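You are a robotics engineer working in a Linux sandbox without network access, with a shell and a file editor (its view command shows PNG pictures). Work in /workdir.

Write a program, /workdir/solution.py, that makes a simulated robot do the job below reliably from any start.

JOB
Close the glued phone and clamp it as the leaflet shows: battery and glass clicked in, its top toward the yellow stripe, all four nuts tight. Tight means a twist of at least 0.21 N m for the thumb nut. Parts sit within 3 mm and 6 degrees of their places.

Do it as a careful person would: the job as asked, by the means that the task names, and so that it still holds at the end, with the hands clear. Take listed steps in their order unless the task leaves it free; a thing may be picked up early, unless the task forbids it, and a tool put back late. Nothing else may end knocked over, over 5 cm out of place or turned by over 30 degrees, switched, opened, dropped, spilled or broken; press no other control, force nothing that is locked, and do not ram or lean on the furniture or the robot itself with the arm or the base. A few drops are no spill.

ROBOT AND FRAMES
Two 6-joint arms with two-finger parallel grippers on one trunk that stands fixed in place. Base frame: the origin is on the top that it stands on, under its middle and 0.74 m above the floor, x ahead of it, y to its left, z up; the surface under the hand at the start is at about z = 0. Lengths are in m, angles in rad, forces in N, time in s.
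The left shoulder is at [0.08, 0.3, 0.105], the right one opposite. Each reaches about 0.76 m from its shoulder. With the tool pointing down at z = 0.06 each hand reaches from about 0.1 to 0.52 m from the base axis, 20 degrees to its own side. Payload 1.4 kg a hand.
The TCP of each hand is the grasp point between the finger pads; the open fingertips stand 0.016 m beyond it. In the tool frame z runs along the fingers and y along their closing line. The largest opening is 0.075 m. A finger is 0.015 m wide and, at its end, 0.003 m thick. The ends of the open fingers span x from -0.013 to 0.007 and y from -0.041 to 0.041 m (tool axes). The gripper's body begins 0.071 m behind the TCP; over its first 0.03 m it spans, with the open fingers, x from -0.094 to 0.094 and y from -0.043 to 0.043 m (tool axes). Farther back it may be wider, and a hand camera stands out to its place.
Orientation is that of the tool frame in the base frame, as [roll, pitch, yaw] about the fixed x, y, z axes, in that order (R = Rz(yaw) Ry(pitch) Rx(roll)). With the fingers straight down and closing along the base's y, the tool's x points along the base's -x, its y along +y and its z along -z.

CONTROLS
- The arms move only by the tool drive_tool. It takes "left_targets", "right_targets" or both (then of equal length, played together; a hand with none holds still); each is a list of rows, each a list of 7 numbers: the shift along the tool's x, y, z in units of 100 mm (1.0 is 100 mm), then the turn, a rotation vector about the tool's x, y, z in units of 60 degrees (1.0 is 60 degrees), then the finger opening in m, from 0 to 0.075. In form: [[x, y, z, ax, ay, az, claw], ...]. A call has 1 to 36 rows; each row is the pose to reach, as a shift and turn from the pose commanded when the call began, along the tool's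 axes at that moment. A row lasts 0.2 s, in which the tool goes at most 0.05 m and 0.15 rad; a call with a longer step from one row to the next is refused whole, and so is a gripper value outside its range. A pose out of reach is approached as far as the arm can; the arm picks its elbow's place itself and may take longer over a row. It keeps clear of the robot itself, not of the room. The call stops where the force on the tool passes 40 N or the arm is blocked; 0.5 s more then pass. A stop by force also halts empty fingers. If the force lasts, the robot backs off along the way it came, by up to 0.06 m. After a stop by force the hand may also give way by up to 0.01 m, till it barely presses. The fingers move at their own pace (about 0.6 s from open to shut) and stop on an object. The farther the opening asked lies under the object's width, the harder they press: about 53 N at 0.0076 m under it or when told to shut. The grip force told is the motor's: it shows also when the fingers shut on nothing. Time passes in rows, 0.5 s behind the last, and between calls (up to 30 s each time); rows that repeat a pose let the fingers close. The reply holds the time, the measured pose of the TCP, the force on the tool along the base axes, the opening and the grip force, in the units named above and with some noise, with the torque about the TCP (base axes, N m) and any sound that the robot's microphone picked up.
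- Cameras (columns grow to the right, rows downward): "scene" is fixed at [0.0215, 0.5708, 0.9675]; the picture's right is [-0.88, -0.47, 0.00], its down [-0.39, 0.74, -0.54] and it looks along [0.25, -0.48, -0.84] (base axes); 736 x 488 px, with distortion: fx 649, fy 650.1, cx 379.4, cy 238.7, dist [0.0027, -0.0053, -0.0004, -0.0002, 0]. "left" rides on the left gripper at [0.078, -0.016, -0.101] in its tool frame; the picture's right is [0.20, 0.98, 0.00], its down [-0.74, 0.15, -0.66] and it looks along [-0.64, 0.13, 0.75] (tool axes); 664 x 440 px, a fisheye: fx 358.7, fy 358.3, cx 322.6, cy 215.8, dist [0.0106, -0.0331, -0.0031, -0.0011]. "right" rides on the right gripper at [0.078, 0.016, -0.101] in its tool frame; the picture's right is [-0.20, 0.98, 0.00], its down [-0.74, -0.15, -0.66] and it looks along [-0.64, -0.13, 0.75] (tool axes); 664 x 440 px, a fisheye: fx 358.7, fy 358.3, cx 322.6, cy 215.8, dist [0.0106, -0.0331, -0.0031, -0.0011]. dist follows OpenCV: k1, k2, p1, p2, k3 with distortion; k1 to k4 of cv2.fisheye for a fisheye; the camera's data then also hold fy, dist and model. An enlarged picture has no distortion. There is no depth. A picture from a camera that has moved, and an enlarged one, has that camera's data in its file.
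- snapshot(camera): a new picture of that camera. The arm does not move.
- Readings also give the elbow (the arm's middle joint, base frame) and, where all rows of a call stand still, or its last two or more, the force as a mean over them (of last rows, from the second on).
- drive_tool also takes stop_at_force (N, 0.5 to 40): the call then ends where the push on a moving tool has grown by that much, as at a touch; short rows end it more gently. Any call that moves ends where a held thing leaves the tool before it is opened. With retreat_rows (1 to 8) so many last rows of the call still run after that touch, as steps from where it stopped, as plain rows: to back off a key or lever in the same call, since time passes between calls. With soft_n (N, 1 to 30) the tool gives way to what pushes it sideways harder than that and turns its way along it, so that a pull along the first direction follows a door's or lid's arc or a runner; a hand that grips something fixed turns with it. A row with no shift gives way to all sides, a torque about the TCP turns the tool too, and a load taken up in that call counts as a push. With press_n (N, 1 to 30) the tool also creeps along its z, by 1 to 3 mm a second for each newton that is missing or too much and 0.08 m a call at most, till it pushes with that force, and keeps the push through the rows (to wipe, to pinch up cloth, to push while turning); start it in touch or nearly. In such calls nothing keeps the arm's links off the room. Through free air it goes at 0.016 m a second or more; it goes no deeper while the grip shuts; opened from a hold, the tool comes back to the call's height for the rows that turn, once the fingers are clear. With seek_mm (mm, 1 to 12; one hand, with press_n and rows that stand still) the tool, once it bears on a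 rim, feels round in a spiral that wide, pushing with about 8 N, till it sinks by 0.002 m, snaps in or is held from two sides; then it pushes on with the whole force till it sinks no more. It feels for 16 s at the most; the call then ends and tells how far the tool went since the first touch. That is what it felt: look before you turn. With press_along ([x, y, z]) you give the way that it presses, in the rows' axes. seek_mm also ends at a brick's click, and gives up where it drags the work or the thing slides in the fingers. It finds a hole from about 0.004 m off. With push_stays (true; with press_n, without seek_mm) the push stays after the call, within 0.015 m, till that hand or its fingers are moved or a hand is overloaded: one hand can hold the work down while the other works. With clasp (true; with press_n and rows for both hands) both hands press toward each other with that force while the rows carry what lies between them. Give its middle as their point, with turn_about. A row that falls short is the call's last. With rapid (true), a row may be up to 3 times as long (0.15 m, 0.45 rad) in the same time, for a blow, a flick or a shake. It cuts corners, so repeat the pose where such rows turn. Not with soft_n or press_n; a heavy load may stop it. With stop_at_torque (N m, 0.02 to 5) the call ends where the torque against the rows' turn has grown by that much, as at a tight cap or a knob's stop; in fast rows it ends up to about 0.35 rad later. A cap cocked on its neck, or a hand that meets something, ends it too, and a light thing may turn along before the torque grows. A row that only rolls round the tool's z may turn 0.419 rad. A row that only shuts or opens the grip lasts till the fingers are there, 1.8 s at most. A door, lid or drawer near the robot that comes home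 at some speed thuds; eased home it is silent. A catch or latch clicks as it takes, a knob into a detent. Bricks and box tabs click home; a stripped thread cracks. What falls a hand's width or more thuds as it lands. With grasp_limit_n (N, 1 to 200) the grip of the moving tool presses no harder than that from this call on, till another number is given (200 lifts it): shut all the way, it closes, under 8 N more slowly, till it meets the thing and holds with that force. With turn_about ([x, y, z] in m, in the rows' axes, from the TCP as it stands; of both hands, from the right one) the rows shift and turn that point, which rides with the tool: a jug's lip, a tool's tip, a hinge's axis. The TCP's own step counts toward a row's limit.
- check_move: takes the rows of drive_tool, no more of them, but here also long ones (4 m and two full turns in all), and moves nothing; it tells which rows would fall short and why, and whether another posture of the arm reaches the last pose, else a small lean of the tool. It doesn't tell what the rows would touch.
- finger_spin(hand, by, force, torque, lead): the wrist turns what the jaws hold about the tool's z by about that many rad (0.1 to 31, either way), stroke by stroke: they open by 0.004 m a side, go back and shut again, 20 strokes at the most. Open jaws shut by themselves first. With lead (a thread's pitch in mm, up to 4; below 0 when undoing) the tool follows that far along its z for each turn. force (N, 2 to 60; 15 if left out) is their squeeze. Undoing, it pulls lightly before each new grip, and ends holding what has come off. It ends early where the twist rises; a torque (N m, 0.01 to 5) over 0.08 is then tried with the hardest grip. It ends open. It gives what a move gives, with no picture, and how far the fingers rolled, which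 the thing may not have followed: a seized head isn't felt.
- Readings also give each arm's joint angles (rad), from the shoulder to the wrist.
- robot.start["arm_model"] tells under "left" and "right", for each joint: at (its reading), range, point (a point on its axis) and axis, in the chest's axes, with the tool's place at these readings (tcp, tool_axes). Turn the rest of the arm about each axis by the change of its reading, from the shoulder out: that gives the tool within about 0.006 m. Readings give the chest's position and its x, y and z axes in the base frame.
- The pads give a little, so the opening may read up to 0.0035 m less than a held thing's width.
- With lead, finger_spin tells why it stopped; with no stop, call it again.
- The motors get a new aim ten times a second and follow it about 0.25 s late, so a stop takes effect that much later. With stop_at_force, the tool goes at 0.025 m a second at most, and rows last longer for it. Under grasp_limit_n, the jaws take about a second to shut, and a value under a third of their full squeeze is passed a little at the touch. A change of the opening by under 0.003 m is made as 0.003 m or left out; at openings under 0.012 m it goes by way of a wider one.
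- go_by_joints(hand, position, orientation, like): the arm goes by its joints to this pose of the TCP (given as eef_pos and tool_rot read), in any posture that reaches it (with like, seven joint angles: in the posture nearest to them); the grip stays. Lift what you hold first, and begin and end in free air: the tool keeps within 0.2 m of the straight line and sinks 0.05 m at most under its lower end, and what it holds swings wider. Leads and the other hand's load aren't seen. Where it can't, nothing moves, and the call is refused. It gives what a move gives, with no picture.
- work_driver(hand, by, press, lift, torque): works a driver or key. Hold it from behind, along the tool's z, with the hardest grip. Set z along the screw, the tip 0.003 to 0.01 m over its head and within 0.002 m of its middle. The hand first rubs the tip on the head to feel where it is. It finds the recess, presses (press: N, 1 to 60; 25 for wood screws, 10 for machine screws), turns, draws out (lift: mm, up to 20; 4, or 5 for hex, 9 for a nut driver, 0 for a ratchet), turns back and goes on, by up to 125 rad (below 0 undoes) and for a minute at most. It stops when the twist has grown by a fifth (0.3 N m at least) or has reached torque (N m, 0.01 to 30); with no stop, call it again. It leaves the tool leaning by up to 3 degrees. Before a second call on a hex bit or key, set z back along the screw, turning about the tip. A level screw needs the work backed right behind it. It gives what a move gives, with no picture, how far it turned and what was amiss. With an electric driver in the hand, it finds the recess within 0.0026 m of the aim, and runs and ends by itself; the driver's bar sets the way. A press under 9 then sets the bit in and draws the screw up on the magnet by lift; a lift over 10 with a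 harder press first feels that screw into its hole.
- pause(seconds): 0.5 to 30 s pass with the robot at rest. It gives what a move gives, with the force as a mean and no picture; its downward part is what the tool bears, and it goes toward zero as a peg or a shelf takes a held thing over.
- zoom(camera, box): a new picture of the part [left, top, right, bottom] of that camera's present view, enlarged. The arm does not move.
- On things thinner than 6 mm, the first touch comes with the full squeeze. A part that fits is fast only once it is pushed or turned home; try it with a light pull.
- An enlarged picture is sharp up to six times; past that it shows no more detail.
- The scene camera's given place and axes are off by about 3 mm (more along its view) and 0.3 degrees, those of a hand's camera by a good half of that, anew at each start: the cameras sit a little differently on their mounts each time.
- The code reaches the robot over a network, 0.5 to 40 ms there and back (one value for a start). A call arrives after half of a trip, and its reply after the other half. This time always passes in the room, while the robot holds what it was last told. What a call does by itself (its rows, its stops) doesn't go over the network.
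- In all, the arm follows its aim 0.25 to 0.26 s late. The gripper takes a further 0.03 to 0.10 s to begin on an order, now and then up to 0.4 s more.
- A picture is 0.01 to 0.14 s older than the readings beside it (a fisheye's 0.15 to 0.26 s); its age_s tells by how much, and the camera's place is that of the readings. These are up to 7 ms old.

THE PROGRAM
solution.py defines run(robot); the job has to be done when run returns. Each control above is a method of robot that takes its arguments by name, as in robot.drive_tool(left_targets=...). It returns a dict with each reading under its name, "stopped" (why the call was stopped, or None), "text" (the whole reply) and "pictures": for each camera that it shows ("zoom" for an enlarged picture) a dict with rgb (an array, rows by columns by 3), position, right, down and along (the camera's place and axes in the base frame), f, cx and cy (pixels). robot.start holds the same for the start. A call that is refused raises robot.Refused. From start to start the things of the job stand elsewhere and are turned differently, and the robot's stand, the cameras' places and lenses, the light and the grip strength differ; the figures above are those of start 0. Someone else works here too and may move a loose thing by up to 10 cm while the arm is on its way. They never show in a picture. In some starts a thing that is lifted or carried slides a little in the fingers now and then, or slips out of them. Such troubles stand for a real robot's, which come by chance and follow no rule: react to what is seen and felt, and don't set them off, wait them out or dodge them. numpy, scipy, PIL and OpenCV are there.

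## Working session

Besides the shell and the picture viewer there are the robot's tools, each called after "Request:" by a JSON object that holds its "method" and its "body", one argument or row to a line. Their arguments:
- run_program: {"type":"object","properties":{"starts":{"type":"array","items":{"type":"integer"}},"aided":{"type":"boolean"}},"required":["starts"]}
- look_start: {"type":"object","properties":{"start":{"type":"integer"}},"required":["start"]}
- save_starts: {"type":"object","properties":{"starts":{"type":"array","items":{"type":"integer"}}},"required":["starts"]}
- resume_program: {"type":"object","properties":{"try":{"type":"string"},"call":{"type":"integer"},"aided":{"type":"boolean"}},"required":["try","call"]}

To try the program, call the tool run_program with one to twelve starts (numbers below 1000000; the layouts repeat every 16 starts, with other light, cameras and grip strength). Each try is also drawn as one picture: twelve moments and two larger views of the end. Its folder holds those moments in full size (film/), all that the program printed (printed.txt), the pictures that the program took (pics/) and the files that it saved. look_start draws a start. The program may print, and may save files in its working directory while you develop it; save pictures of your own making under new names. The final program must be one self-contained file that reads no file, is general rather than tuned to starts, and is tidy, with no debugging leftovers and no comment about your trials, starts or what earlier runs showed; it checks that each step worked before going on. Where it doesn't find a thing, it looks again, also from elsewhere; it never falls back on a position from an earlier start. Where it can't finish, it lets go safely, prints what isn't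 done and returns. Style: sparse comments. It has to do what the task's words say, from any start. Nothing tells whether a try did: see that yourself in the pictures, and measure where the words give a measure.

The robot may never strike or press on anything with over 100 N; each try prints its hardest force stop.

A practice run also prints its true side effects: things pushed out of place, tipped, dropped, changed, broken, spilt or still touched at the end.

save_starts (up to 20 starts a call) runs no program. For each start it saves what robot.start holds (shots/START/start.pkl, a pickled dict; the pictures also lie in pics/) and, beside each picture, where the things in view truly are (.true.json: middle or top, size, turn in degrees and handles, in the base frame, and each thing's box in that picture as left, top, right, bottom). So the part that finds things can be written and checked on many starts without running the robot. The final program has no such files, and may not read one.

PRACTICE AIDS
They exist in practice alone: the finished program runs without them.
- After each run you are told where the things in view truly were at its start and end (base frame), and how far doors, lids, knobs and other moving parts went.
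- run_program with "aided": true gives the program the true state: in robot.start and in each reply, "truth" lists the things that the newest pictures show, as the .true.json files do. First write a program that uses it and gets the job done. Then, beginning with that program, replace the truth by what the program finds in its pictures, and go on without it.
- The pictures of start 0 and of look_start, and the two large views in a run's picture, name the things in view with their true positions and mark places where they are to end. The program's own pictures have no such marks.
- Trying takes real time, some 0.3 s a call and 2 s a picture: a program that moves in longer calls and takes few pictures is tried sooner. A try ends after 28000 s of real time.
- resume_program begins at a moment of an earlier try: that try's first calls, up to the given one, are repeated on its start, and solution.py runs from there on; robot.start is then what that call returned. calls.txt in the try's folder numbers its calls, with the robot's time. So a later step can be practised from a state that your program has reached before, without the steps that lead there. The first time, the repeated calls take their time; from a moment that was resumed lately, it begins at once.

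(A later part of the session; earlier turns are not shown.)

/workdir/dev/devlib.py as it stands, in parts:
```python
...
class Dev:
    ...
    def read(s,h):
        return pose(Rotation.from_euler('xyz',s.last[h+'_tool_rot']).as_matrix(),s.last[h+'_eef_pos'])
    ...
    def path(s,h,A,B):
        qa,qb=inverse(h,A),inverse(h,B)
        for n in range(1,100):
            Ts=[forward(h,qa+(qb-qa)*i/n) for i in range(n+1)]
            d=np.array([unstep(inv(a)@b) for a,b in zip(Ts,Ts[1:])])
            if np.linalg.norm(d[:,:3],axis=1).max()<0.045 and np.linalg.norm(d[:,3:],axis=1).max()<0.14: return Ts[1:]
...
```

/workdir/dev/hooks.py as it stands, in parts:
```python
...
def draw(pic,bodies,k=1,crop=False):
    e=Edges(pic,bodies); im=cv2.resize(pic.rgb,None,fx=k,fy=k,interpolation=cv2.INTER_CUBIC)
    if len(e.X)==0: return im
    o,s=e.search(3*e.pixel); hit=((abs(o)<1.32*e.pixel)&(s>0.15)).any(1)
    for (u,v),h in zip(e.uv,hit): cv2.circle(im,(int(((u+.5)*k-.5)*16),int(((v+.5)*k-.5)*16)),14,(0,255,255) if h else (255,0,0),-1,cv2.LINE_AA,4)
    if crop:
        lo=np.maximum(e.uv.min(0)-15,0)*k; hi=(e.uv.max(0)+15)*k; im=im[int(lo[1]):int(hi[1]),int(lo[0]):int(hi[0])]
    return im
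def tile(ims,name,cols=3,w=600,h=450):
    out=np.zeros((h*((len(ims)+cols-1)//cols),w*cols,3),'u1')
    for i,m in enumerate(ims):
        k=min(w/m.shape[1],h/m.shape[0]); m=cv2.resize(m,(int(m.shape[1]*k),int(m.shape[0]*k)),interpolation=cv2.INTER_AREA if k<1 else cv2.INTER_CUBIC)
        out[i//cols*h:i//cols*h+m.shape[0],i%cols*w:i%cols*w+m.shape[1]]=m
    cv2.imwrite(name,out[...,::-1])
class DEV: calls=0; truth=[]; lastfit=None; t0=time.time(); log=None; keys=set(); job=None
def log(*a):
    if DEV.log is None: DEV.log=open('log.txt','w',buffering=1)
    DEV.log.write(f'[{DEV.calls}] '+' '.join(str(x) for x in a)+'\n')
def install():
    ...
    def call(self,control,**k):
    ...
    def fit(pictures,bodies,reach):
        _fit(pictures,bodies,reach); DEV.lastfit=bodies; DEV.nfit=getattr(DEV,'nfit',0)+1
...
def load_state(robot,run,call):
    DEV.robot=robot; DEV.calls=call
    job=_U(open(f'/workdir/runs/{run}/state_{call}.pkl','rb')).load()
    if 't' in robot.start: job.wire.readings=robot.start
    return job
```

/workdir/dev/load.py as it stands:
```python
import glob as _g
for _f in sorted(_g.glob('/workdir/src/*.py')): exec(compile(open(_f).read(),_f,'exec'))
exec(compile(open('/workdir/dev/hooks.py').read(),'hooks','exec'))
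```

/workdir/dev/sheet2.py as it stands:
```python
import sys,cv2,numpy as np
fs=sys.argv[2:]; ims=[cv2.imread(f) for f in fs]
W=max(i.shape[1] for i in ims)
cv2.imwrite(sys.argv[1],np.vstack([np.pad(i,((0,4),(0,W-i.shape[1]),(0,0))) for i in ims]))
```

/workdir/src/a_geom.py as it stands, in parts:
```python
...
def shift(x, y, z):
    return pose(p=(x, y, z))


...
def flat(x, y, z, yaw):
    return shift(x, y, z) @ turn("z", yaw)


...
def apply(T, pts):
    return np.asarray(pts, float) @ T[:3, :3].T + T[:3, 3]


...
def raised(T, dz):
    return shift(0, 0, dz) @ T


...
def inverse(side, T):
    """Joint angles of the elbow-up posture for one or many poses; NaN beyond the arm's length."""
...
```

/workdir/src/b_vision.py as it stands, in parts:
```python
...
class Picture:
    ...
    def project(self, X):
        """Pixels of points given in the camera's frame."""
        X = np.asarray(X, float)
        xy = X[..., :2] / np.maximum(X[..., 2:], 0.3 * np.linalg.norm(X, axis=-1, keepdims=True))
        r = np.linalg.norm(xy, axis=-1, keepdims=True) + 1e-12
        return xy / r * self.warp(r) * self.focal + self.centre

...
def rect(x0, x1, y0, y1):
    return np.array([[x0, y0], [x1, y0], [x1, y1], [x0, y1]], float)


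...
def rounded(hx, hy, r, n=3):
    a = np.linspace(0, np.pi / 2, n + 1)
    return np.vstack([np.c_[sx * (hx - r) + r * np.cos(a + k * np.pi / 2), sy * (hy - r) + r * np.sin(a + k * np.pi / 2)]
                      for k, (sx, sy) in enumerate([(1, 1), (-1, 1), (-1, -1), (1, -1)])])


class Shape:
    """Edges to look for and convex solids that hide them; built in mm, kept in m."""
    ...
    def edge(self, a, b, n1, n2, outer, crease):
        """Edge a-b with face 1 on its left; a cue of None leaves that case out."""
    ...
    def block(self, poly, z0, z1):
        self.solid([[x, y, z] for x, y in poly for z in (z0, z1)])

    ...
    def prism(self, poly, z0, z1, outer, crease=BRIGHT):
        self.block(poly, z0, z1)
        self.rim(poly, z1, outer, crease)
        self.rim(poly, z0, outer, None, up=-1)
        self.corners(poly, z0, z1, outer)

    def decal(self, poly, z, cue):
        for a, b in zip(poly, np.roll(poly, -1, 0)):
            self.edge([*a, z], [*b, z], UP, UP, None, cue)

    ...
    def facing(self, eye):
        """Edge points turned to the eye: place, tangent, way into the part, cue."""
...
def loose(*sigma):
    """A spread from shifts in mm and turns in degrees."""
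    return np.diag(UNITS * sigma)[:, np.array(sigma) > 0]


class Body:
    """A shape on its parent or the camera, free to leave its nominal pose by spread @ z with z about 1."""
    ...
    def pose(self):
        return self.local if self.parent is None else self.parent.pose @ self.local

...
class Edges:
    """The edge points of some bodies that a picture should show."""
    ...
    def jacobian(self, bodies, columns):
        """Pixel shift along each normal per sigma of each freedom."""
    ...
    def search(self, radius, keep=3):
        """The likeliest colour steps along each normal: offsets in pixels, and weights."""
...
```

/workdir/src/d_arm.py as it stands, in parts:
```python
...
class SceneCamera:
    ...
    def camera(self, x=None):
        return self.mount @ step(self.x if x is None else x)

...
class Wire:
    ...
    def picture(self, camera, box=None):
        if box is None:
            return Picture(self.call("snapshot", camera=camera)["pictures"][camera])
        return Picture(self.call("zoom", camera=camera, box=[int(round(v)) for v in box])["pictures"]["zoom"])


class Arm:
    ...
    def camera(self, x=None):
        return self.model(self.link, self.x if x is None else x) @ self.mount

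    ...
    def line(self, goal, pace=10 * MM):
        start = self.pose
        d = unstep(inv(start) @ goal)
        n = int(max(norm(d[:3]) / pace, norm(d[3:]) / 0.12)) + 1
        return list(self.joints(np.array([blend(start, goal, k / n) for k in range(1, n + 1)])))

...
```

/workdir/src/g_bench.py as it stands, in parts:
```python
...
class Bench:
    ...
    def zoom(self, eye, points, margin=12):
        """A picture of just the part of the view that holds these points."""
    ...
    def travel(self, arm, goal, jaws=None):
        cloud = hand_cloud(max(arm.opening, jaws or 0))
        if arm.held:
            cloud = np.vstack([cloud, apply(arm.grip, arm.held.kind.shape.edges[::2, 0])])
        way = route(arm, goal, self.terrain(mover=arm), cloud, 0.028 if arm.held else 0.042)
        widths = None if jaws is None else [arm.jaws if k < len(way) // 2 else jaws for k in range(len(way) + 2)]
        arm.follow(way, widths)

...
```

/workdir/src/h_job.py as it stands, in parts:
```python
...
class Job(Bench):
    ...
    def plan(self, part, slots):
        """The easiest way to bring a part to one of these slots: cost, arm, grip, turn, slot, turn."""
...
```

View /workdir/runs/010_start8/film.png

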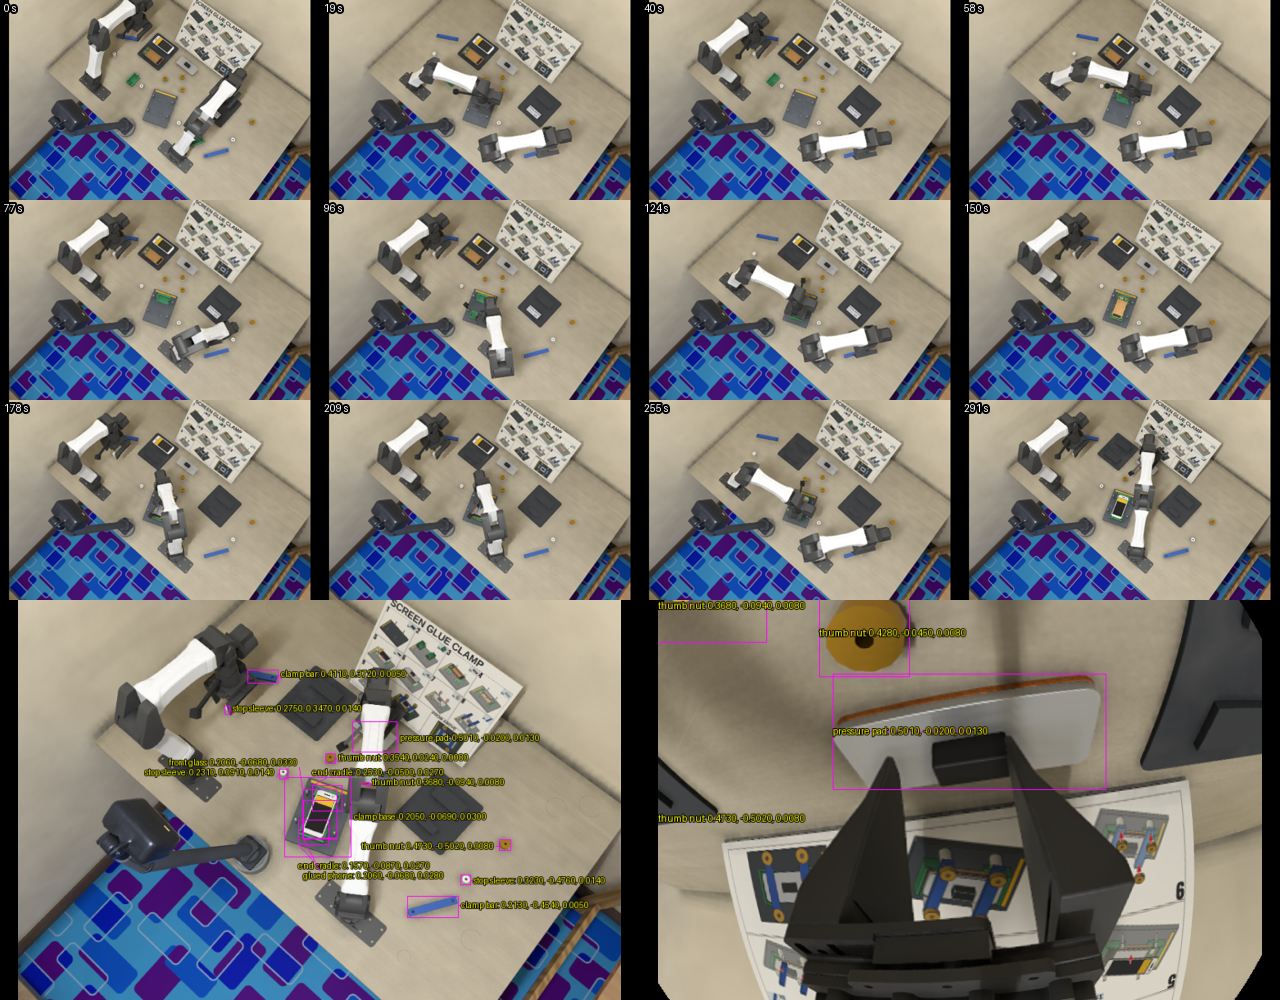

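```bash
cd /workdir; cat >> dev/hooks.py <<'E'
def loadpic(f):
    import json
    d=json.load(open(f+'.json')); d['rgb']=cv2.imread(f+'.png')[...,::-1].copy(); return Picture(d)
E
python3 - <<'E'
exec(open('/workdir/dev/load.py').read())
ims=[]
for n in ('277','279'):
    p=loadpic(f'runs/010_start8/pics/{n}_zoom'); best=None
    rng=np.random.default_rng(0)
    for k in range(60):
        b=Body(PAD.shape,inv(p.pose)@flat(0.501,-0.02,0,-90*DEG),spread=loose(15,15,15,5,5,5)); b.z=rng.normal(size=6)
        fit([p],[b],(16,8,4,2,1.2))
        if best is None or b.matched>best.matched: best=b
    print(n,best.support,best.delta/UNITS); ims.append(draw(p,[best]))
tile(ims,'pics/a.png',2,600,600)
E
```

```text
277 0.9696385605295981 [ 20.4  -10.79 -17.1   -6.16  -5.3    1.86]
279 0.8880027858344242 [ 6.92  5.81 -0.87 -3.56 -3.28  2.07]
```

```bash
cd /workdir; cat > solution.py <<'E'
exec(open('/workdir/dev/load.py').read())
def run(robot):
    install(); job=load_state(robot,'010_start8',242)
    try:
        part=[p for p in job.parts if p.kind is PAD][0]
        cost,arm,grip,way,slot,wo=job.plan(part,[job.slots[5]])
        job.use(arm)
        tip = apply(grip.pose, [0, 0, TIP])[2]; above = part.kind.height - tip + 8 * MM
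        goal=raised(part.pose@way@grip.pose,above+14*MM)
        _s=arm.send
        def send(aims,*a,**k):
            log('aims',np.array(aims)[-7:]/DEG); return _s(aims,*a,**k)
        arm.send=send
        job.travel(arm,goal,WIDE_OPEN)
        for i in range(3):
            r=job.wire.readings; log(r['t'],r['right_joint angles'],r['right_eef_pos'],r['right_wrist_force'],inverse('right',arm.reading)/DEG,arm.link/DEG)
            p=job.zoom(arm,apply(part.pose,PAD.shape.points),30)
            b=Body(PAD.shape,inv(arm.camera())@part.pose,spread=loose(15,15,15,5,5,5)); fit([p],[b],(16,8,4,2,1.2)); log(b.support,b.delta/UNITS)
            job.wire.call('pause',seconds=1.0)
        job.wire.picture('scene')
    except Exception: log(traceback.format_exc())
E
```

```text
(no output)
```

Request:
{"method": "resume_program", "body": {
  "try": "010_start8",
  "call": 242
}}

```text
start 8: the program ran to its end; ended at 293 s after 9 calls; force stops 0; side effects: none; picture: runs/011_start8/film.png
truly, at the start (base frame, m): clamp base middle [0.205, -0.069, 0.03], turned -159.0 degrees; end cradle middle [0.231, 0.159, 0.011], turned 90.0 degrees; end cradle middle [0.198, -0.332, 0.011], turned -123.0 degrees; stop sleeve middle [0.275, 0.347, 0.014], turned 179.0 degrees; stop sleeve middle [0.231, 0.091, 0.014], turned -67.0 degrees; stop sleeve middle [0.323, -0.476, 0.014], turned -124.0 degrees; stop sleeve middle [0.205, -0.202, 0.014], turned -96.0 degrees; clamp bar middle [0.411, 0.372, 0.005], turned 28.0 degrees; clamp bar middle [0.213, -0.454, 0.005], turned 56.0 degrees; glued phone middle [0.415, 0.172, 0.016], turned -90.0 degrees; pressure pad middle [0.501, -0.02, 0.013], turned -90.0 degrees; thumb nut middle [0.354, 0.024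, 0.008], turned 29.0 degrees; thumb nut middle [0.368, -0.094, 0.008], turned -24.0 degrees; thumb nut middle [0.428, -0.045, 0.008], turned 172.0 degrees; thumb nut middle [0.473, -0.502, 0.008], turned 125.0 degrees; slim battery pack middle [0.379, -0.307, 0.014], turned -93.0 degrees
truly, at the end (base frame, m): clamp base middle [0.205, -0.069, 0.03], turned -159.0 degrees; end cradle middle [0.253, -0.05, 0.027], turned 21.0 degrees; end cradle middle [0.157, -0.087, 0.027], turned -159.0 degrees; stop sleeve middle [0.275, 0.347, 0.014], turned 179.0 degrees; stop sleeve middle [0.231, 0.091, 0.014], turned -67.0 degrees; stop sleeve middle [0.323, -0.476, 0.014], turned -124.0 degrees; clamp bar middle [0.411, 0.372, 0.005], turned 28.0 degrees; clamp bar middle [0.213, -0.454, 0.005], turned 56.0 degrees; glued phone middle [0.206, -0.068, 0.028], turned -159.0 degrees; pressure pad middle [0.501, -0.02, 0.013], turned -90.0 degrees; thumb nut middle [0.354, 0.024, 0.008], turned 29.0 degrees; thumb nut middle [0.368, -0.094, 0.008], turned -24.0 degrees; thumb nut middle [0.428, -0.045, 0.008], turned 172.0 degrees; thumb nut middle [0.473, -0.502, 0.008], turned 125.0 degrees; front glass middle [0.206, -0.068, 0.033], turned -159.0 degrees; clamp leaflet middle [0.675, -0.07, 0.133], turned -90.0 degrees
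```

```bash
cd /workdir; cat runs/011_start8/log.txt; ls runs/011_start8/pics | tail
```

```text
[243] aims [[21.44 48.33 40.49 79.96 10.04 24.4 ]
 [25.58 52.64 35.37 79.56 10.66 26.28]
 [29.65 56.88 30.34 79.16 11.28 28.12]
 [32.33 59.67 27.03 78.9  11.68 29.33]
 [32.64 61.95 24.4  81.13 11.72 29.47]
 [32.64 61.95 24.4  81.13 11.72 29.47]
 [32.64 61.95 24.4  81.13 11.72 29.47]]
[244] 288.6 [0.565, 1.045, 0.0, 0.482, 1.382, 1.77, 0.506] [0.4954, -0.0373, 0.064] [2.6, 1.4, 1.4] [32.45 59.63 28.24 78.83 11.42 29.02] [32.25 59.73 28.14 78.98 11.25 29.05]
[245] 0.9812437010877527 [ -4.03  -5.41 -14.4   -2.5   -1.5    0.43]
[246] 290.2 [0.565, 1.045, 0.0, 0.49, 1.382, 1.77, 0.506] [0.4943, -0.0383, 0.0621] [3.2, 1.5, 0.3] [32.42 60.06 27.82 79.4  11.39 28.96] [32.25 59.73 28.14 78.98 11.25 29.05]
[247] 0.9770478749907825 [-12.16   6.94   0.96   0.09   0.18   0.43]
[248] 291.8 [0.565, 1.045, 0.0, 0.49, 1.382, 1.77, 0.506] [0.4942, -0.0383, 0.062] [2.6, 1.4, 0.7] [32.43 59.96 28.03 79.29 11.39 28.97] [32.25 59.73 28.14 78.98 11.25 29.05]
[249] 0.971852996360559 [-12.18   7.04   1.08   0.11   0.2    0.44]
274_zoom.json
274_zoom.png
278_zoom.json
278_zoom.png
280_zoom.json
280_zoom.png
282_zoom.json
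282_zoom.png
284_scene.json
284_scene.png
```

```bash
cd /workdir; cat >> dev/hooks.py <<'E'
def multifit(p,shape,T,spread,n=30):
    rng=np.random.default_rng(0); best=None
    for k in range(n):
        b=Body(shape,inv(p.pose)@T,spread=spread); b.z=rng.normal(size=len(b.z))
        fit([p],[b],(16,8,4,2,1.2))
        if best is None or b.matched>best.matched: best=b
    return best
def ortho(p,T,z,x0,x1,y0,y1,k=10,grid=True):
    xs=np.arange(x0,x1,1/k)+.5/k; ys=np.arange(y1,y0,-1/k)-.5/k; X,Y=np.meshgrid(xs,ys)
    uv=p.project(apply(T,np.stack([X,Y,np.full_like(X,z)],-1)*MM)).astype('f4')
    im=cv2.remap(p.rgb,uv,None,cv2.INTER_CUBIC)
    if grid:
        for x in range(int(np.ceil(x0)),int(x1)):
            u=int((x-x0)*k); cv2.line(im,(u,0),(u,12 if x%5==0 else 5),(255,255,0))
            if x%5==0: cv2.putText(im,str(x),(u-8,24),0,.35,(255,255,0))
        for y in range(int(np.ceil(y0)),int(y1)):
            v=int((y1-y)*k); cv2.line(im,(0,v),(12 if y%5==0 else 5,v),(255,255,0))
            if y%5==0: cv2.putText(im,str(y),(14,v+4),0,.35,(255,255,0))
    return im
E
python3 - <<'E'
exec(open('/workdir/dev/load.py').read())
ims=[]
for f,T in (('009_start6/pics/140',flat(.413,.265,.012,-90*DEG)),('009_start6/pics/182',flat(.377,.051,.023,-166*DEG))):
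    p=loadpic(f'runs/{f}_zoom'); b=multifit(p,PHONE.shape,T,loose(8,8,8,3,3,3)); print(b.support,inv(b.pose)[:3,3]/MM)
    ims.append(ortho(p,b.pose,2.0,-68,68,-32,32,11))
cv2.imwrite('pics/a.png',np.vstack(ims)[...,::-1])
E
```

```text
0.9272522613421982 [ 75.95  18.29 121.25]
0.8696721845487498 [ 76.08  10.67 158.02]
```

View /workdir/pics/a.png

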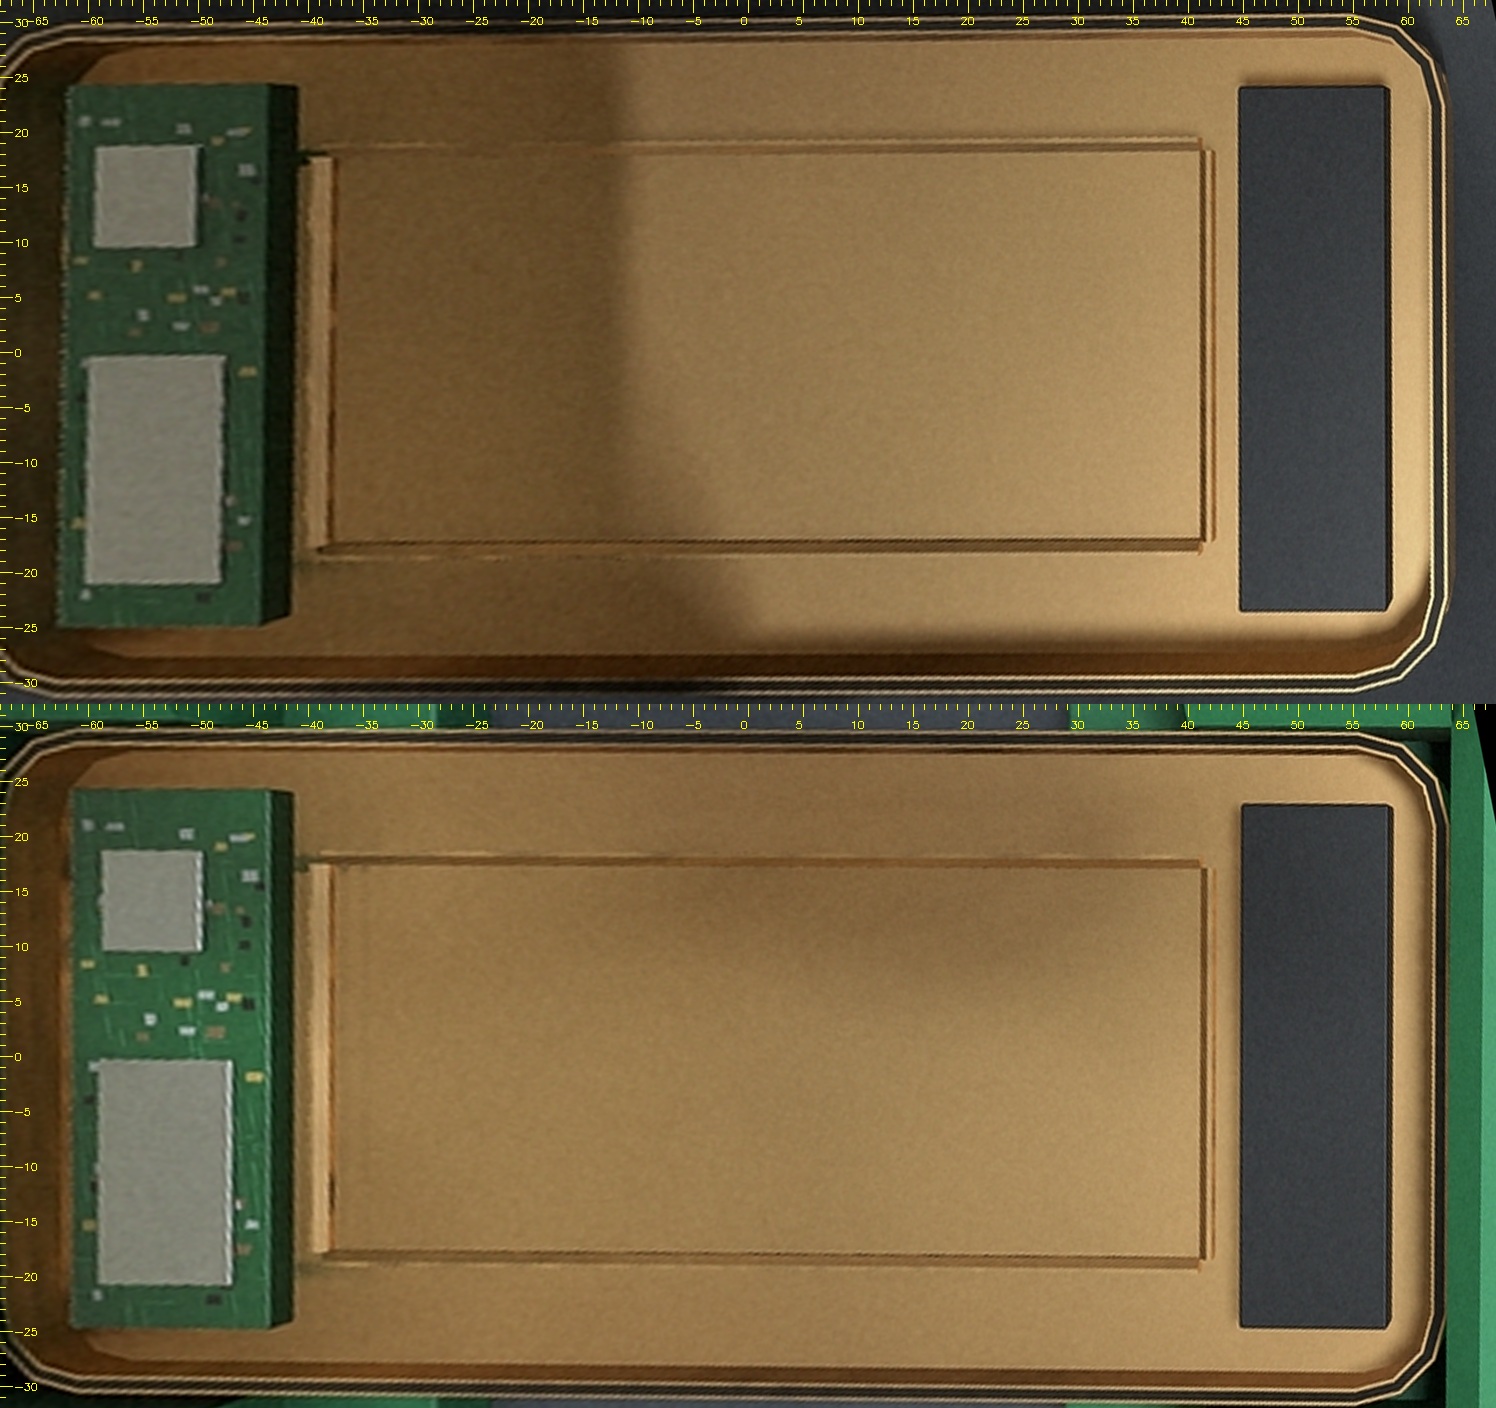

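```bash
cd /workdir; cat > dev/refine.py <<'E'
exec(open('/workdir/dev/load.py').read())
import glob,json
def callpics(run):
    """call number -> picture file"""
    calls=[int(l.split()[0]) for l in open(f'/workdir/runs/{run}/calls.txt') if l.split()[-1] in('zoom','snapshot')]
    fs=[f[:-4] for f in sorted(glob.glob(f'/workdir/runs/{run}/pics/*.png'),key=lambda f:int(os.path.basename(f).split('_')[0])) if not os.path.basename(f).startswith('000')]
    return dict(zip(calls,fs))
def obs_calls(run,what):
    return [int(l[1:l.index(']')]) for l in open(f'/workdir/runs/{run}/log.txt') if ' obs ' in l and f' {what} OK' in l]
def refine(make,P,views,free,rounds=4,extra=lambda v:[]):
    """views: list of (picture,pose in camera); refines parameters P[free]"""
    P=dict(P); poses=[T for p,T in views]
    for it in range(rounds):
        S=make(P); rows=[]; n=len(free); A=np.zeros((n,n)); g=np.zeros(n); sup=[]
        dS=[make({**P,k:P[k]+1e-3}) for k in free]
        for i,(p,_) in enumerate(views):
            b=Body(S,poses[i],spread=loose(2,2,2,1,1,1)); fit([p],[b],(1.2,1.0)); poses[i]=b.pose; sup.append(b.support)
            b=Body(S,poses[i],spread=loose(2,2,2,1,1,1)); e=Edges(p,[b]); J=e.jacobian([b],[np.arange(6)])
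            eye=inv(poses[i])[:3,3]; F=S.facing(eye)[:,0]; X=apply(poses[i],F)
            idx=np.array([np.argmin(np.abs(X-x).sum(1)) for x in e.X]); D=[]
            for s in dS:
                F2=s.facing(eye)[:,0]
                j=np.array([np.argmin(np.abs(F2-f).sum(1)) for f in F[idx]]); d=(F2[j]-F[idx])/1e-3
                d[np.abs(d).max(1)>5*MM]=0
                D.append(((d@poses[i][:3,:3].T)*e.gain).sum(1))
            D=np.array(D).T; o,s=e.search(4*e.pixel); sg=e.pixel*(1.5 if it<2 else .8)
            bel=s*np.exp(-.5*(o/sg)**2); t=bel.sum(1)+1e-9; r=(bel*o).sum(1)/t; w=e.weight*t/(t+.15)/e.pixel**2
            H=J.T@(J*w[:,None])+np.eye(6); B=J.T@(D*w[:,None])
            A+=D.T@(D*w[:,None])-B.T@np.linalg.solve(H,B); g+=D.T@(w*r)-B.T@np.linalg.solve(H,J.T@(w*r))
        C=np.linalg.inv(A+np.eye(n)); d=C@g
        for k,x in zip(free,d): P[k]+=x
        print(it,'sup',np.round(np.mean(sup),3),np.round(np.min(sup),2))
    print({k:(round(P[k],2),round(np.sqrt(C[i,i]),2)) for i,k in enumerate(free)})
    return P,poses
E
cat > dev/r_phone.py <<'E'
exec(open('/workdir/dev/refine.py').read())
def make(P):
    s = Shape(2.0)
    outline = rounded(64, 29, P['r'])
    s.block(outline, 0, 1)
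    for g in (1, -1):
        s.block(rect(-58, 58, *sorted([g * 27.6, g * 29])), 0, 6.9)
        s.block(rect(*sorted([g * 62.6, g * 64]), -23, 23), 0, 6.9)
    s.decal(rounded(64-P['a'],29-P['a'],P['r']-P['a']),P['zg'],-BRIGHT)
    s.decal(rounded(64-P['b'],29-P['b'],P['r']-P['b']),P['zg'],BRIGHT)
    s.rim(outline, 0.2, COPPER, None, up=-1)
    for inlay, top, cue in ((rect(P['p0'], P['p1'], -P['py'], P['py']), P['pz'], GREEN), (rect(P['d0'], P['d1'], -P['dy'], P['dy']), P['dz'], DARK)):
        s.block(inlay, P['f'], top)
        s.rim(inlay, top, cue, None)
        s.rim(inlay, P['f'], cue, None, up=-1)
    s.decal(rect(P['c0'],P['c1'],P['c2'],P['c3']),P['pz'],-GREEN)
    s.decal(rect(P['e0'],P['e1'],P['e2'],P['e3']),P['pz'],-GREEN)
    return s
P=dict(r=8,a=.35,b=1.2,zg=7.1,p0=-59.5,p1=-41.5,py=24.2,pz=4.5,d0=45,d1=58.3,dy=23.8,dz=2.5,f=1.5,c0=-56.8,c1=-47.8,c2=9.6,c3=18.5,e0=-57.3,e1=-45,e2=-20.3,e3=-.2)
views=[]
for run,T in (('009_start6',flat(.413,.265,.012,-90*DEG)),('009_start8',flat(.415,.172,.012,-90*DEG)),('010_start8',flat(.415,.172,.012,-90*DEG)),('010_start12',flat(.363,.091,.012,-89*DEG))):
    cp=callpics(run)
    for c in obs_calls(run,'phone'):
        p=loadpic(cp[c]); b=multifit(p,make(P),T,loose(8,8,8,3,3,3)); views.append((p,b.pose))
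P,poses=refine(make,P,views,[k for k in P if k not in('zg',)],6)
tile([ortho(views[i][0],poses[i],P['pz'],-68,68,-32,32,8) for i in (0,4,7,10)],'pics/a.png',2,800,380)
tile([draw(views[i][0],[Body(make(P),poses[i])]) for i in (0,4,7,10)],'pics/b.png',4,450,450)
E
python3 dev/r_phone.py; python3 dev/sheet2.py pics/a.png pics/a.png pics/b.png
```

```text
0 sup 0.73 0.49
1 sup 0.777 0.55
2 sup 0.79 0.56
3 sup 0.793 0.56
4 sup 0.794 0.57
5 sup 0.797 0.57
{'r': (np.float64(7.94), np.float64(0.04)), 'a': (np.float64(0.37), np.float64(0.01)), 'b': (np.float64(1.09), np.float64(0.01)), 'p0': (np.float64(-59.05), np.float64(0.03)), 'p1': (np.float64(-41.07), np.float64(0.03)), 'py': (np.float64(23.99), np.float64(0.02)), 'pz': (np.float64(4.29), np.float64(0.05)), 'd0': (np.float64(44.74), np.float64(0.04)), 'd1': (np.float64(58.47), np.float64(0.03)), 'dy': (np.float64(23.73), np.float64(0.04)), 'dz': (np.float64(1.67), np.float64(0.1)), 'f': (np.float64(1.65), np.float64(0.05)), 'c0': (np.float64(-56.3), np.float64(0.05)), 'c1': (np.float64(-47.25), np.float64(0.1)), 'c2': (np.float64(9.69), np.float64(0.04)), 'c3': (np.float64(18.67), np.float64(0.04)), 'e0': (np.float64(-56.88), np.float64(0.04)), 'e1': (np.float64(-44.69), np.float64(0.07)), 'e2': (np.float64(-20.0), np.float64(0.03)), 'e3': (np.float64(-0.02), np.float64(0.03))}
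```

View /workdir/pics/a.png

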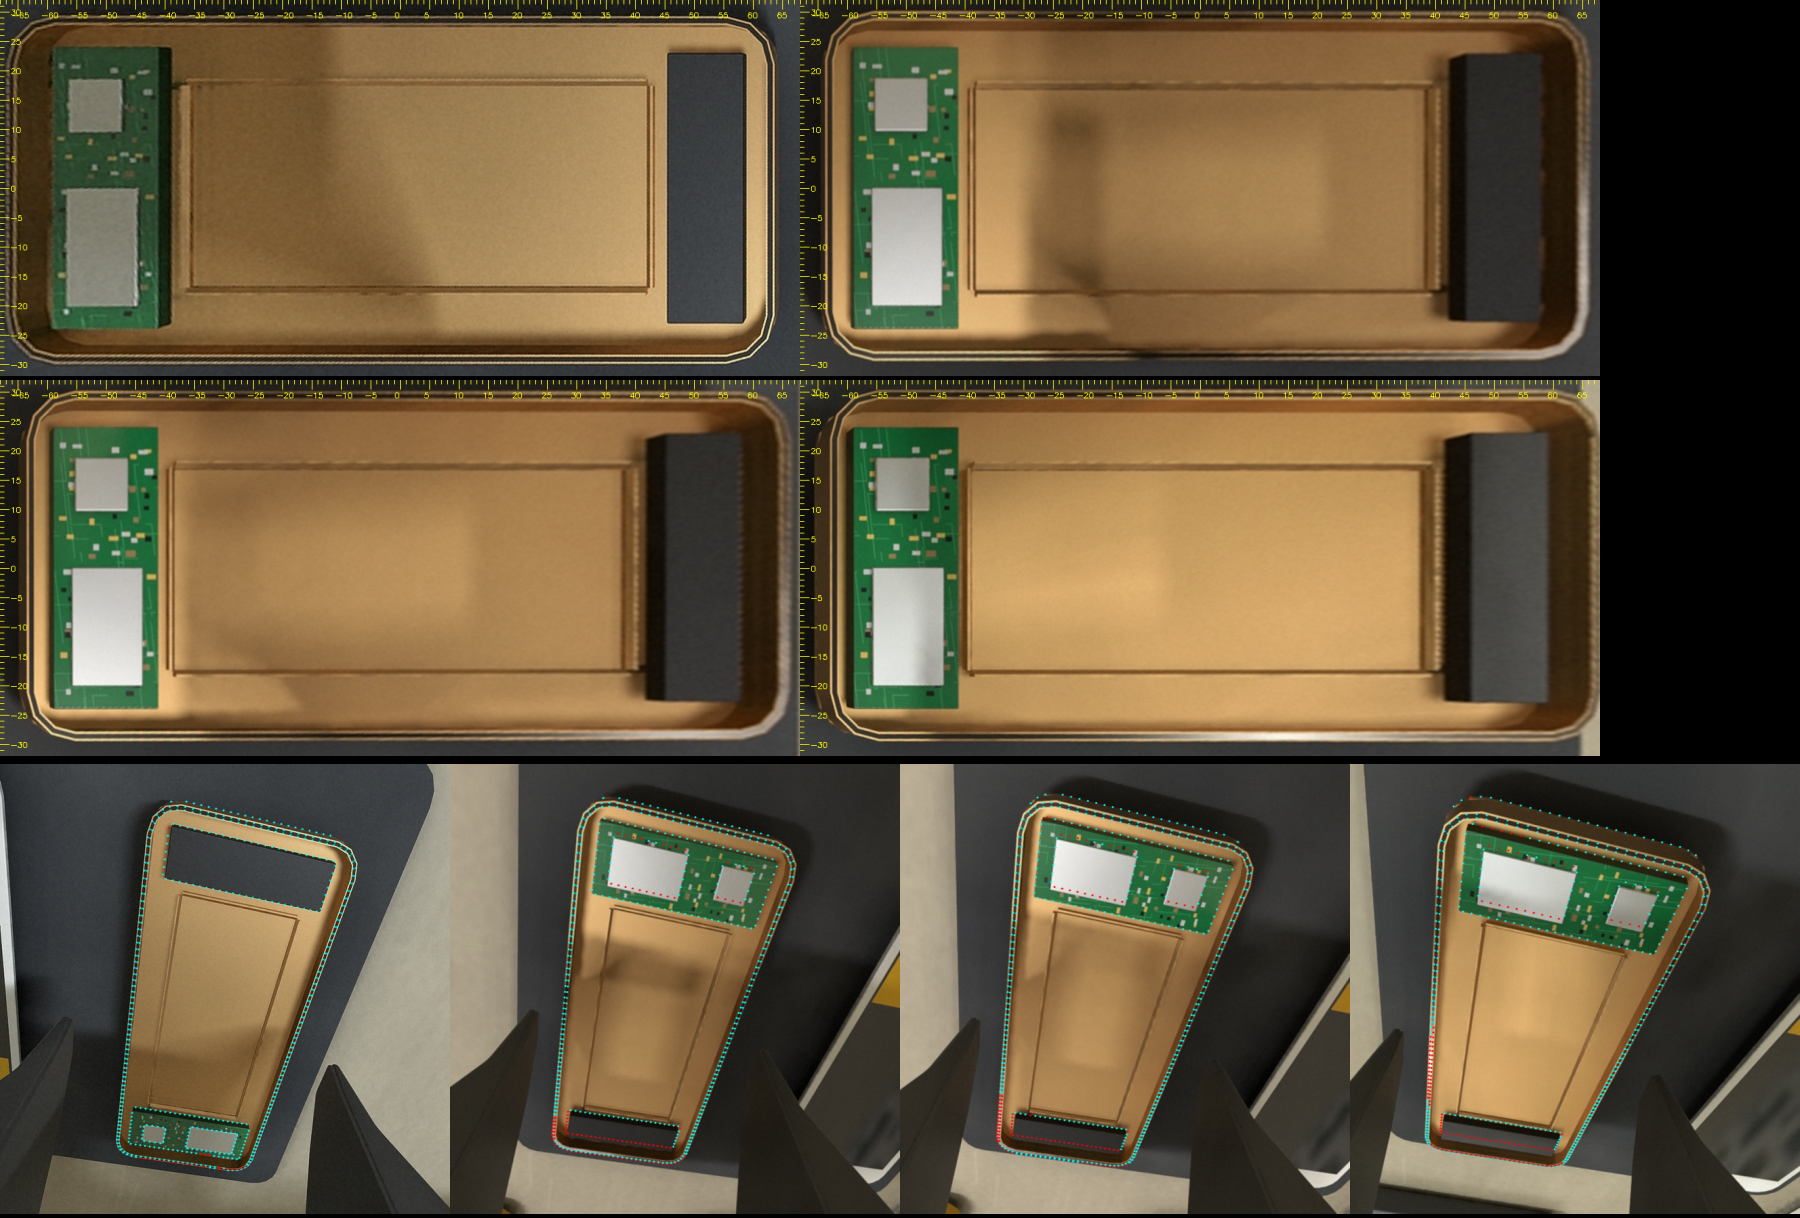

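```bash
cd /workdir; sed -i "s/d0=45,d1=58.3,dy=23.8,dz=2.5,f=1.5,c0=-56.8,c1=-47.8,c2=9.6,c3=18.5,e0=-57.3,e1=-45,e2=-20.3,e3=-.2/d0=46,d1=59,dy=23,dz=4.3,f=1.3,c0=-55.5,c1=-46.5,c2=9.6,c3=18.5,e0=-56,e1=-44,e2=-20,e3=0,cz=5.1/; s/p0=-59.5,p1=-41.5,py=24.2,pz=4.5/p0=-59,p1=-41,py=24,pz=4.3/; s/\(P\['[ce]3'\])\),P\['pz'\]/\1,P['cz']/; s/a=.35,b=1.2/a=.37,b=1.09/" dev/r_phone.py; sed -i "s/print({k:(round(P\[k\],2),round(np.sqrt(C\[i,i\]),2)) for i,k in enumerate(free)})/print(' '.join(f'{k}={P[k]:.2f}({np.sqrt(C[i,i]):.2f})' for i,k in enumerate(free)))/" dev/refine.py; python3 dev/r_phone.py | tail -2
cat > dev/r_glass.py <<'E'
exec(open('/workdir/dev/refine.py').read())
def make(P):
    s = Shape(2.0)
    s.prism(rounded(64, 29, P['r']), P['z0'], 4, WHITE, None)
    s.decal(rect(P['s0'], P['s1'], -P['sy'], P['sy']), 4, -WHITE)
    s.edge([P['y1'], -24, 4], [P['y1'], 24, 4], UP, UP, None, YELLOW)
    s.decal(rect(P['e0'], P['e1'], -P['ey'], P['ey']), 4, -BRIGHT)
    return s
P=dict(r=8,z0=2.3,s0=-48,s1=52,sy=26,y1=-26,e0=-57.5,e1=-54.5,ey=9)
views=[]
for run,T in (('010_start8',flat(.415,.172,.012,-90*DEG)),('010_start12',flat(.363,.091,.012,-89*DEG))):
    cp=callpics(run)
    for c in obs_calls(run,'glass'):
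        p=loadpic(cp[c]); b=multifit(p,make(P),T@shift(0,.096,0),loose(8,8,8,3,3,3)); views.append((p,b.pose))
P,poses=refine(make,P,views,list(P),4)
ims=[draw(views[i][0],[Body(make(P),poses[i])]) for i in (0,2,5)]
cp=callpics('010_start12'); print(obs_calls('010_start12','base'))
ims+=[loadpic(cp[c]).rgb for c in obs_calls('010_start12','base') if 200<c<256][::2][:3]
tile(ims,'pics/a.png',3,600,600)
E
python3 dev/r_glass.py | tail -3
```

```text
5 sup 0.861 0.8
r=7.93(0.04) a=0.36(0.01) b=1.08(0.01) p0=-58.97(0.02) p1=-41.14(0.03) py=23.98(0.02) pz=4.42(0.06) d0=45.42(0.04) d1=58.45(0.03) dy=22.98(0.04) dz=4.58(0.13) f=1.36(0.05) c0=-55.36(0.04) c1=-46.49(0.04) c2=9.53(0.04) c3=18.48(0.04) e0=-55.88(0.03) e1=-44.05(0.03) e2=-19.97(0.03) e3=-0.11(0.03) cz=5.03(0.05)
3 sup 0.993 0.98
r=7.56(0.10) z0=1.49(0.13) s0=-48.07(0.05) s1=52.10(0.04) sy=26.00(0.02) y1=-25.92(0.05) e0=-57.64(0.06) e1=-54.65(0.06) ey=9.00(0.07)
[7, 9, 11, 13, 16, 18, 20, 22, 37, 40, 44, 47, 52, 72, 75, 79, 86, 89, 94, 107, 110, 117, 127, 137, 140, 145, 159, 162, 165, 170, 172, 174, 192, 212, 215, 223, 232, 242, 253, 258, 260, 262, 280, 300, 303, 313, 321, 325, 328, 333, 348, 351, 355, 358, 361, 366, 377, 380, 383, 387, 390, 395, 412, 415, 418, 421, 424, 429]
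```

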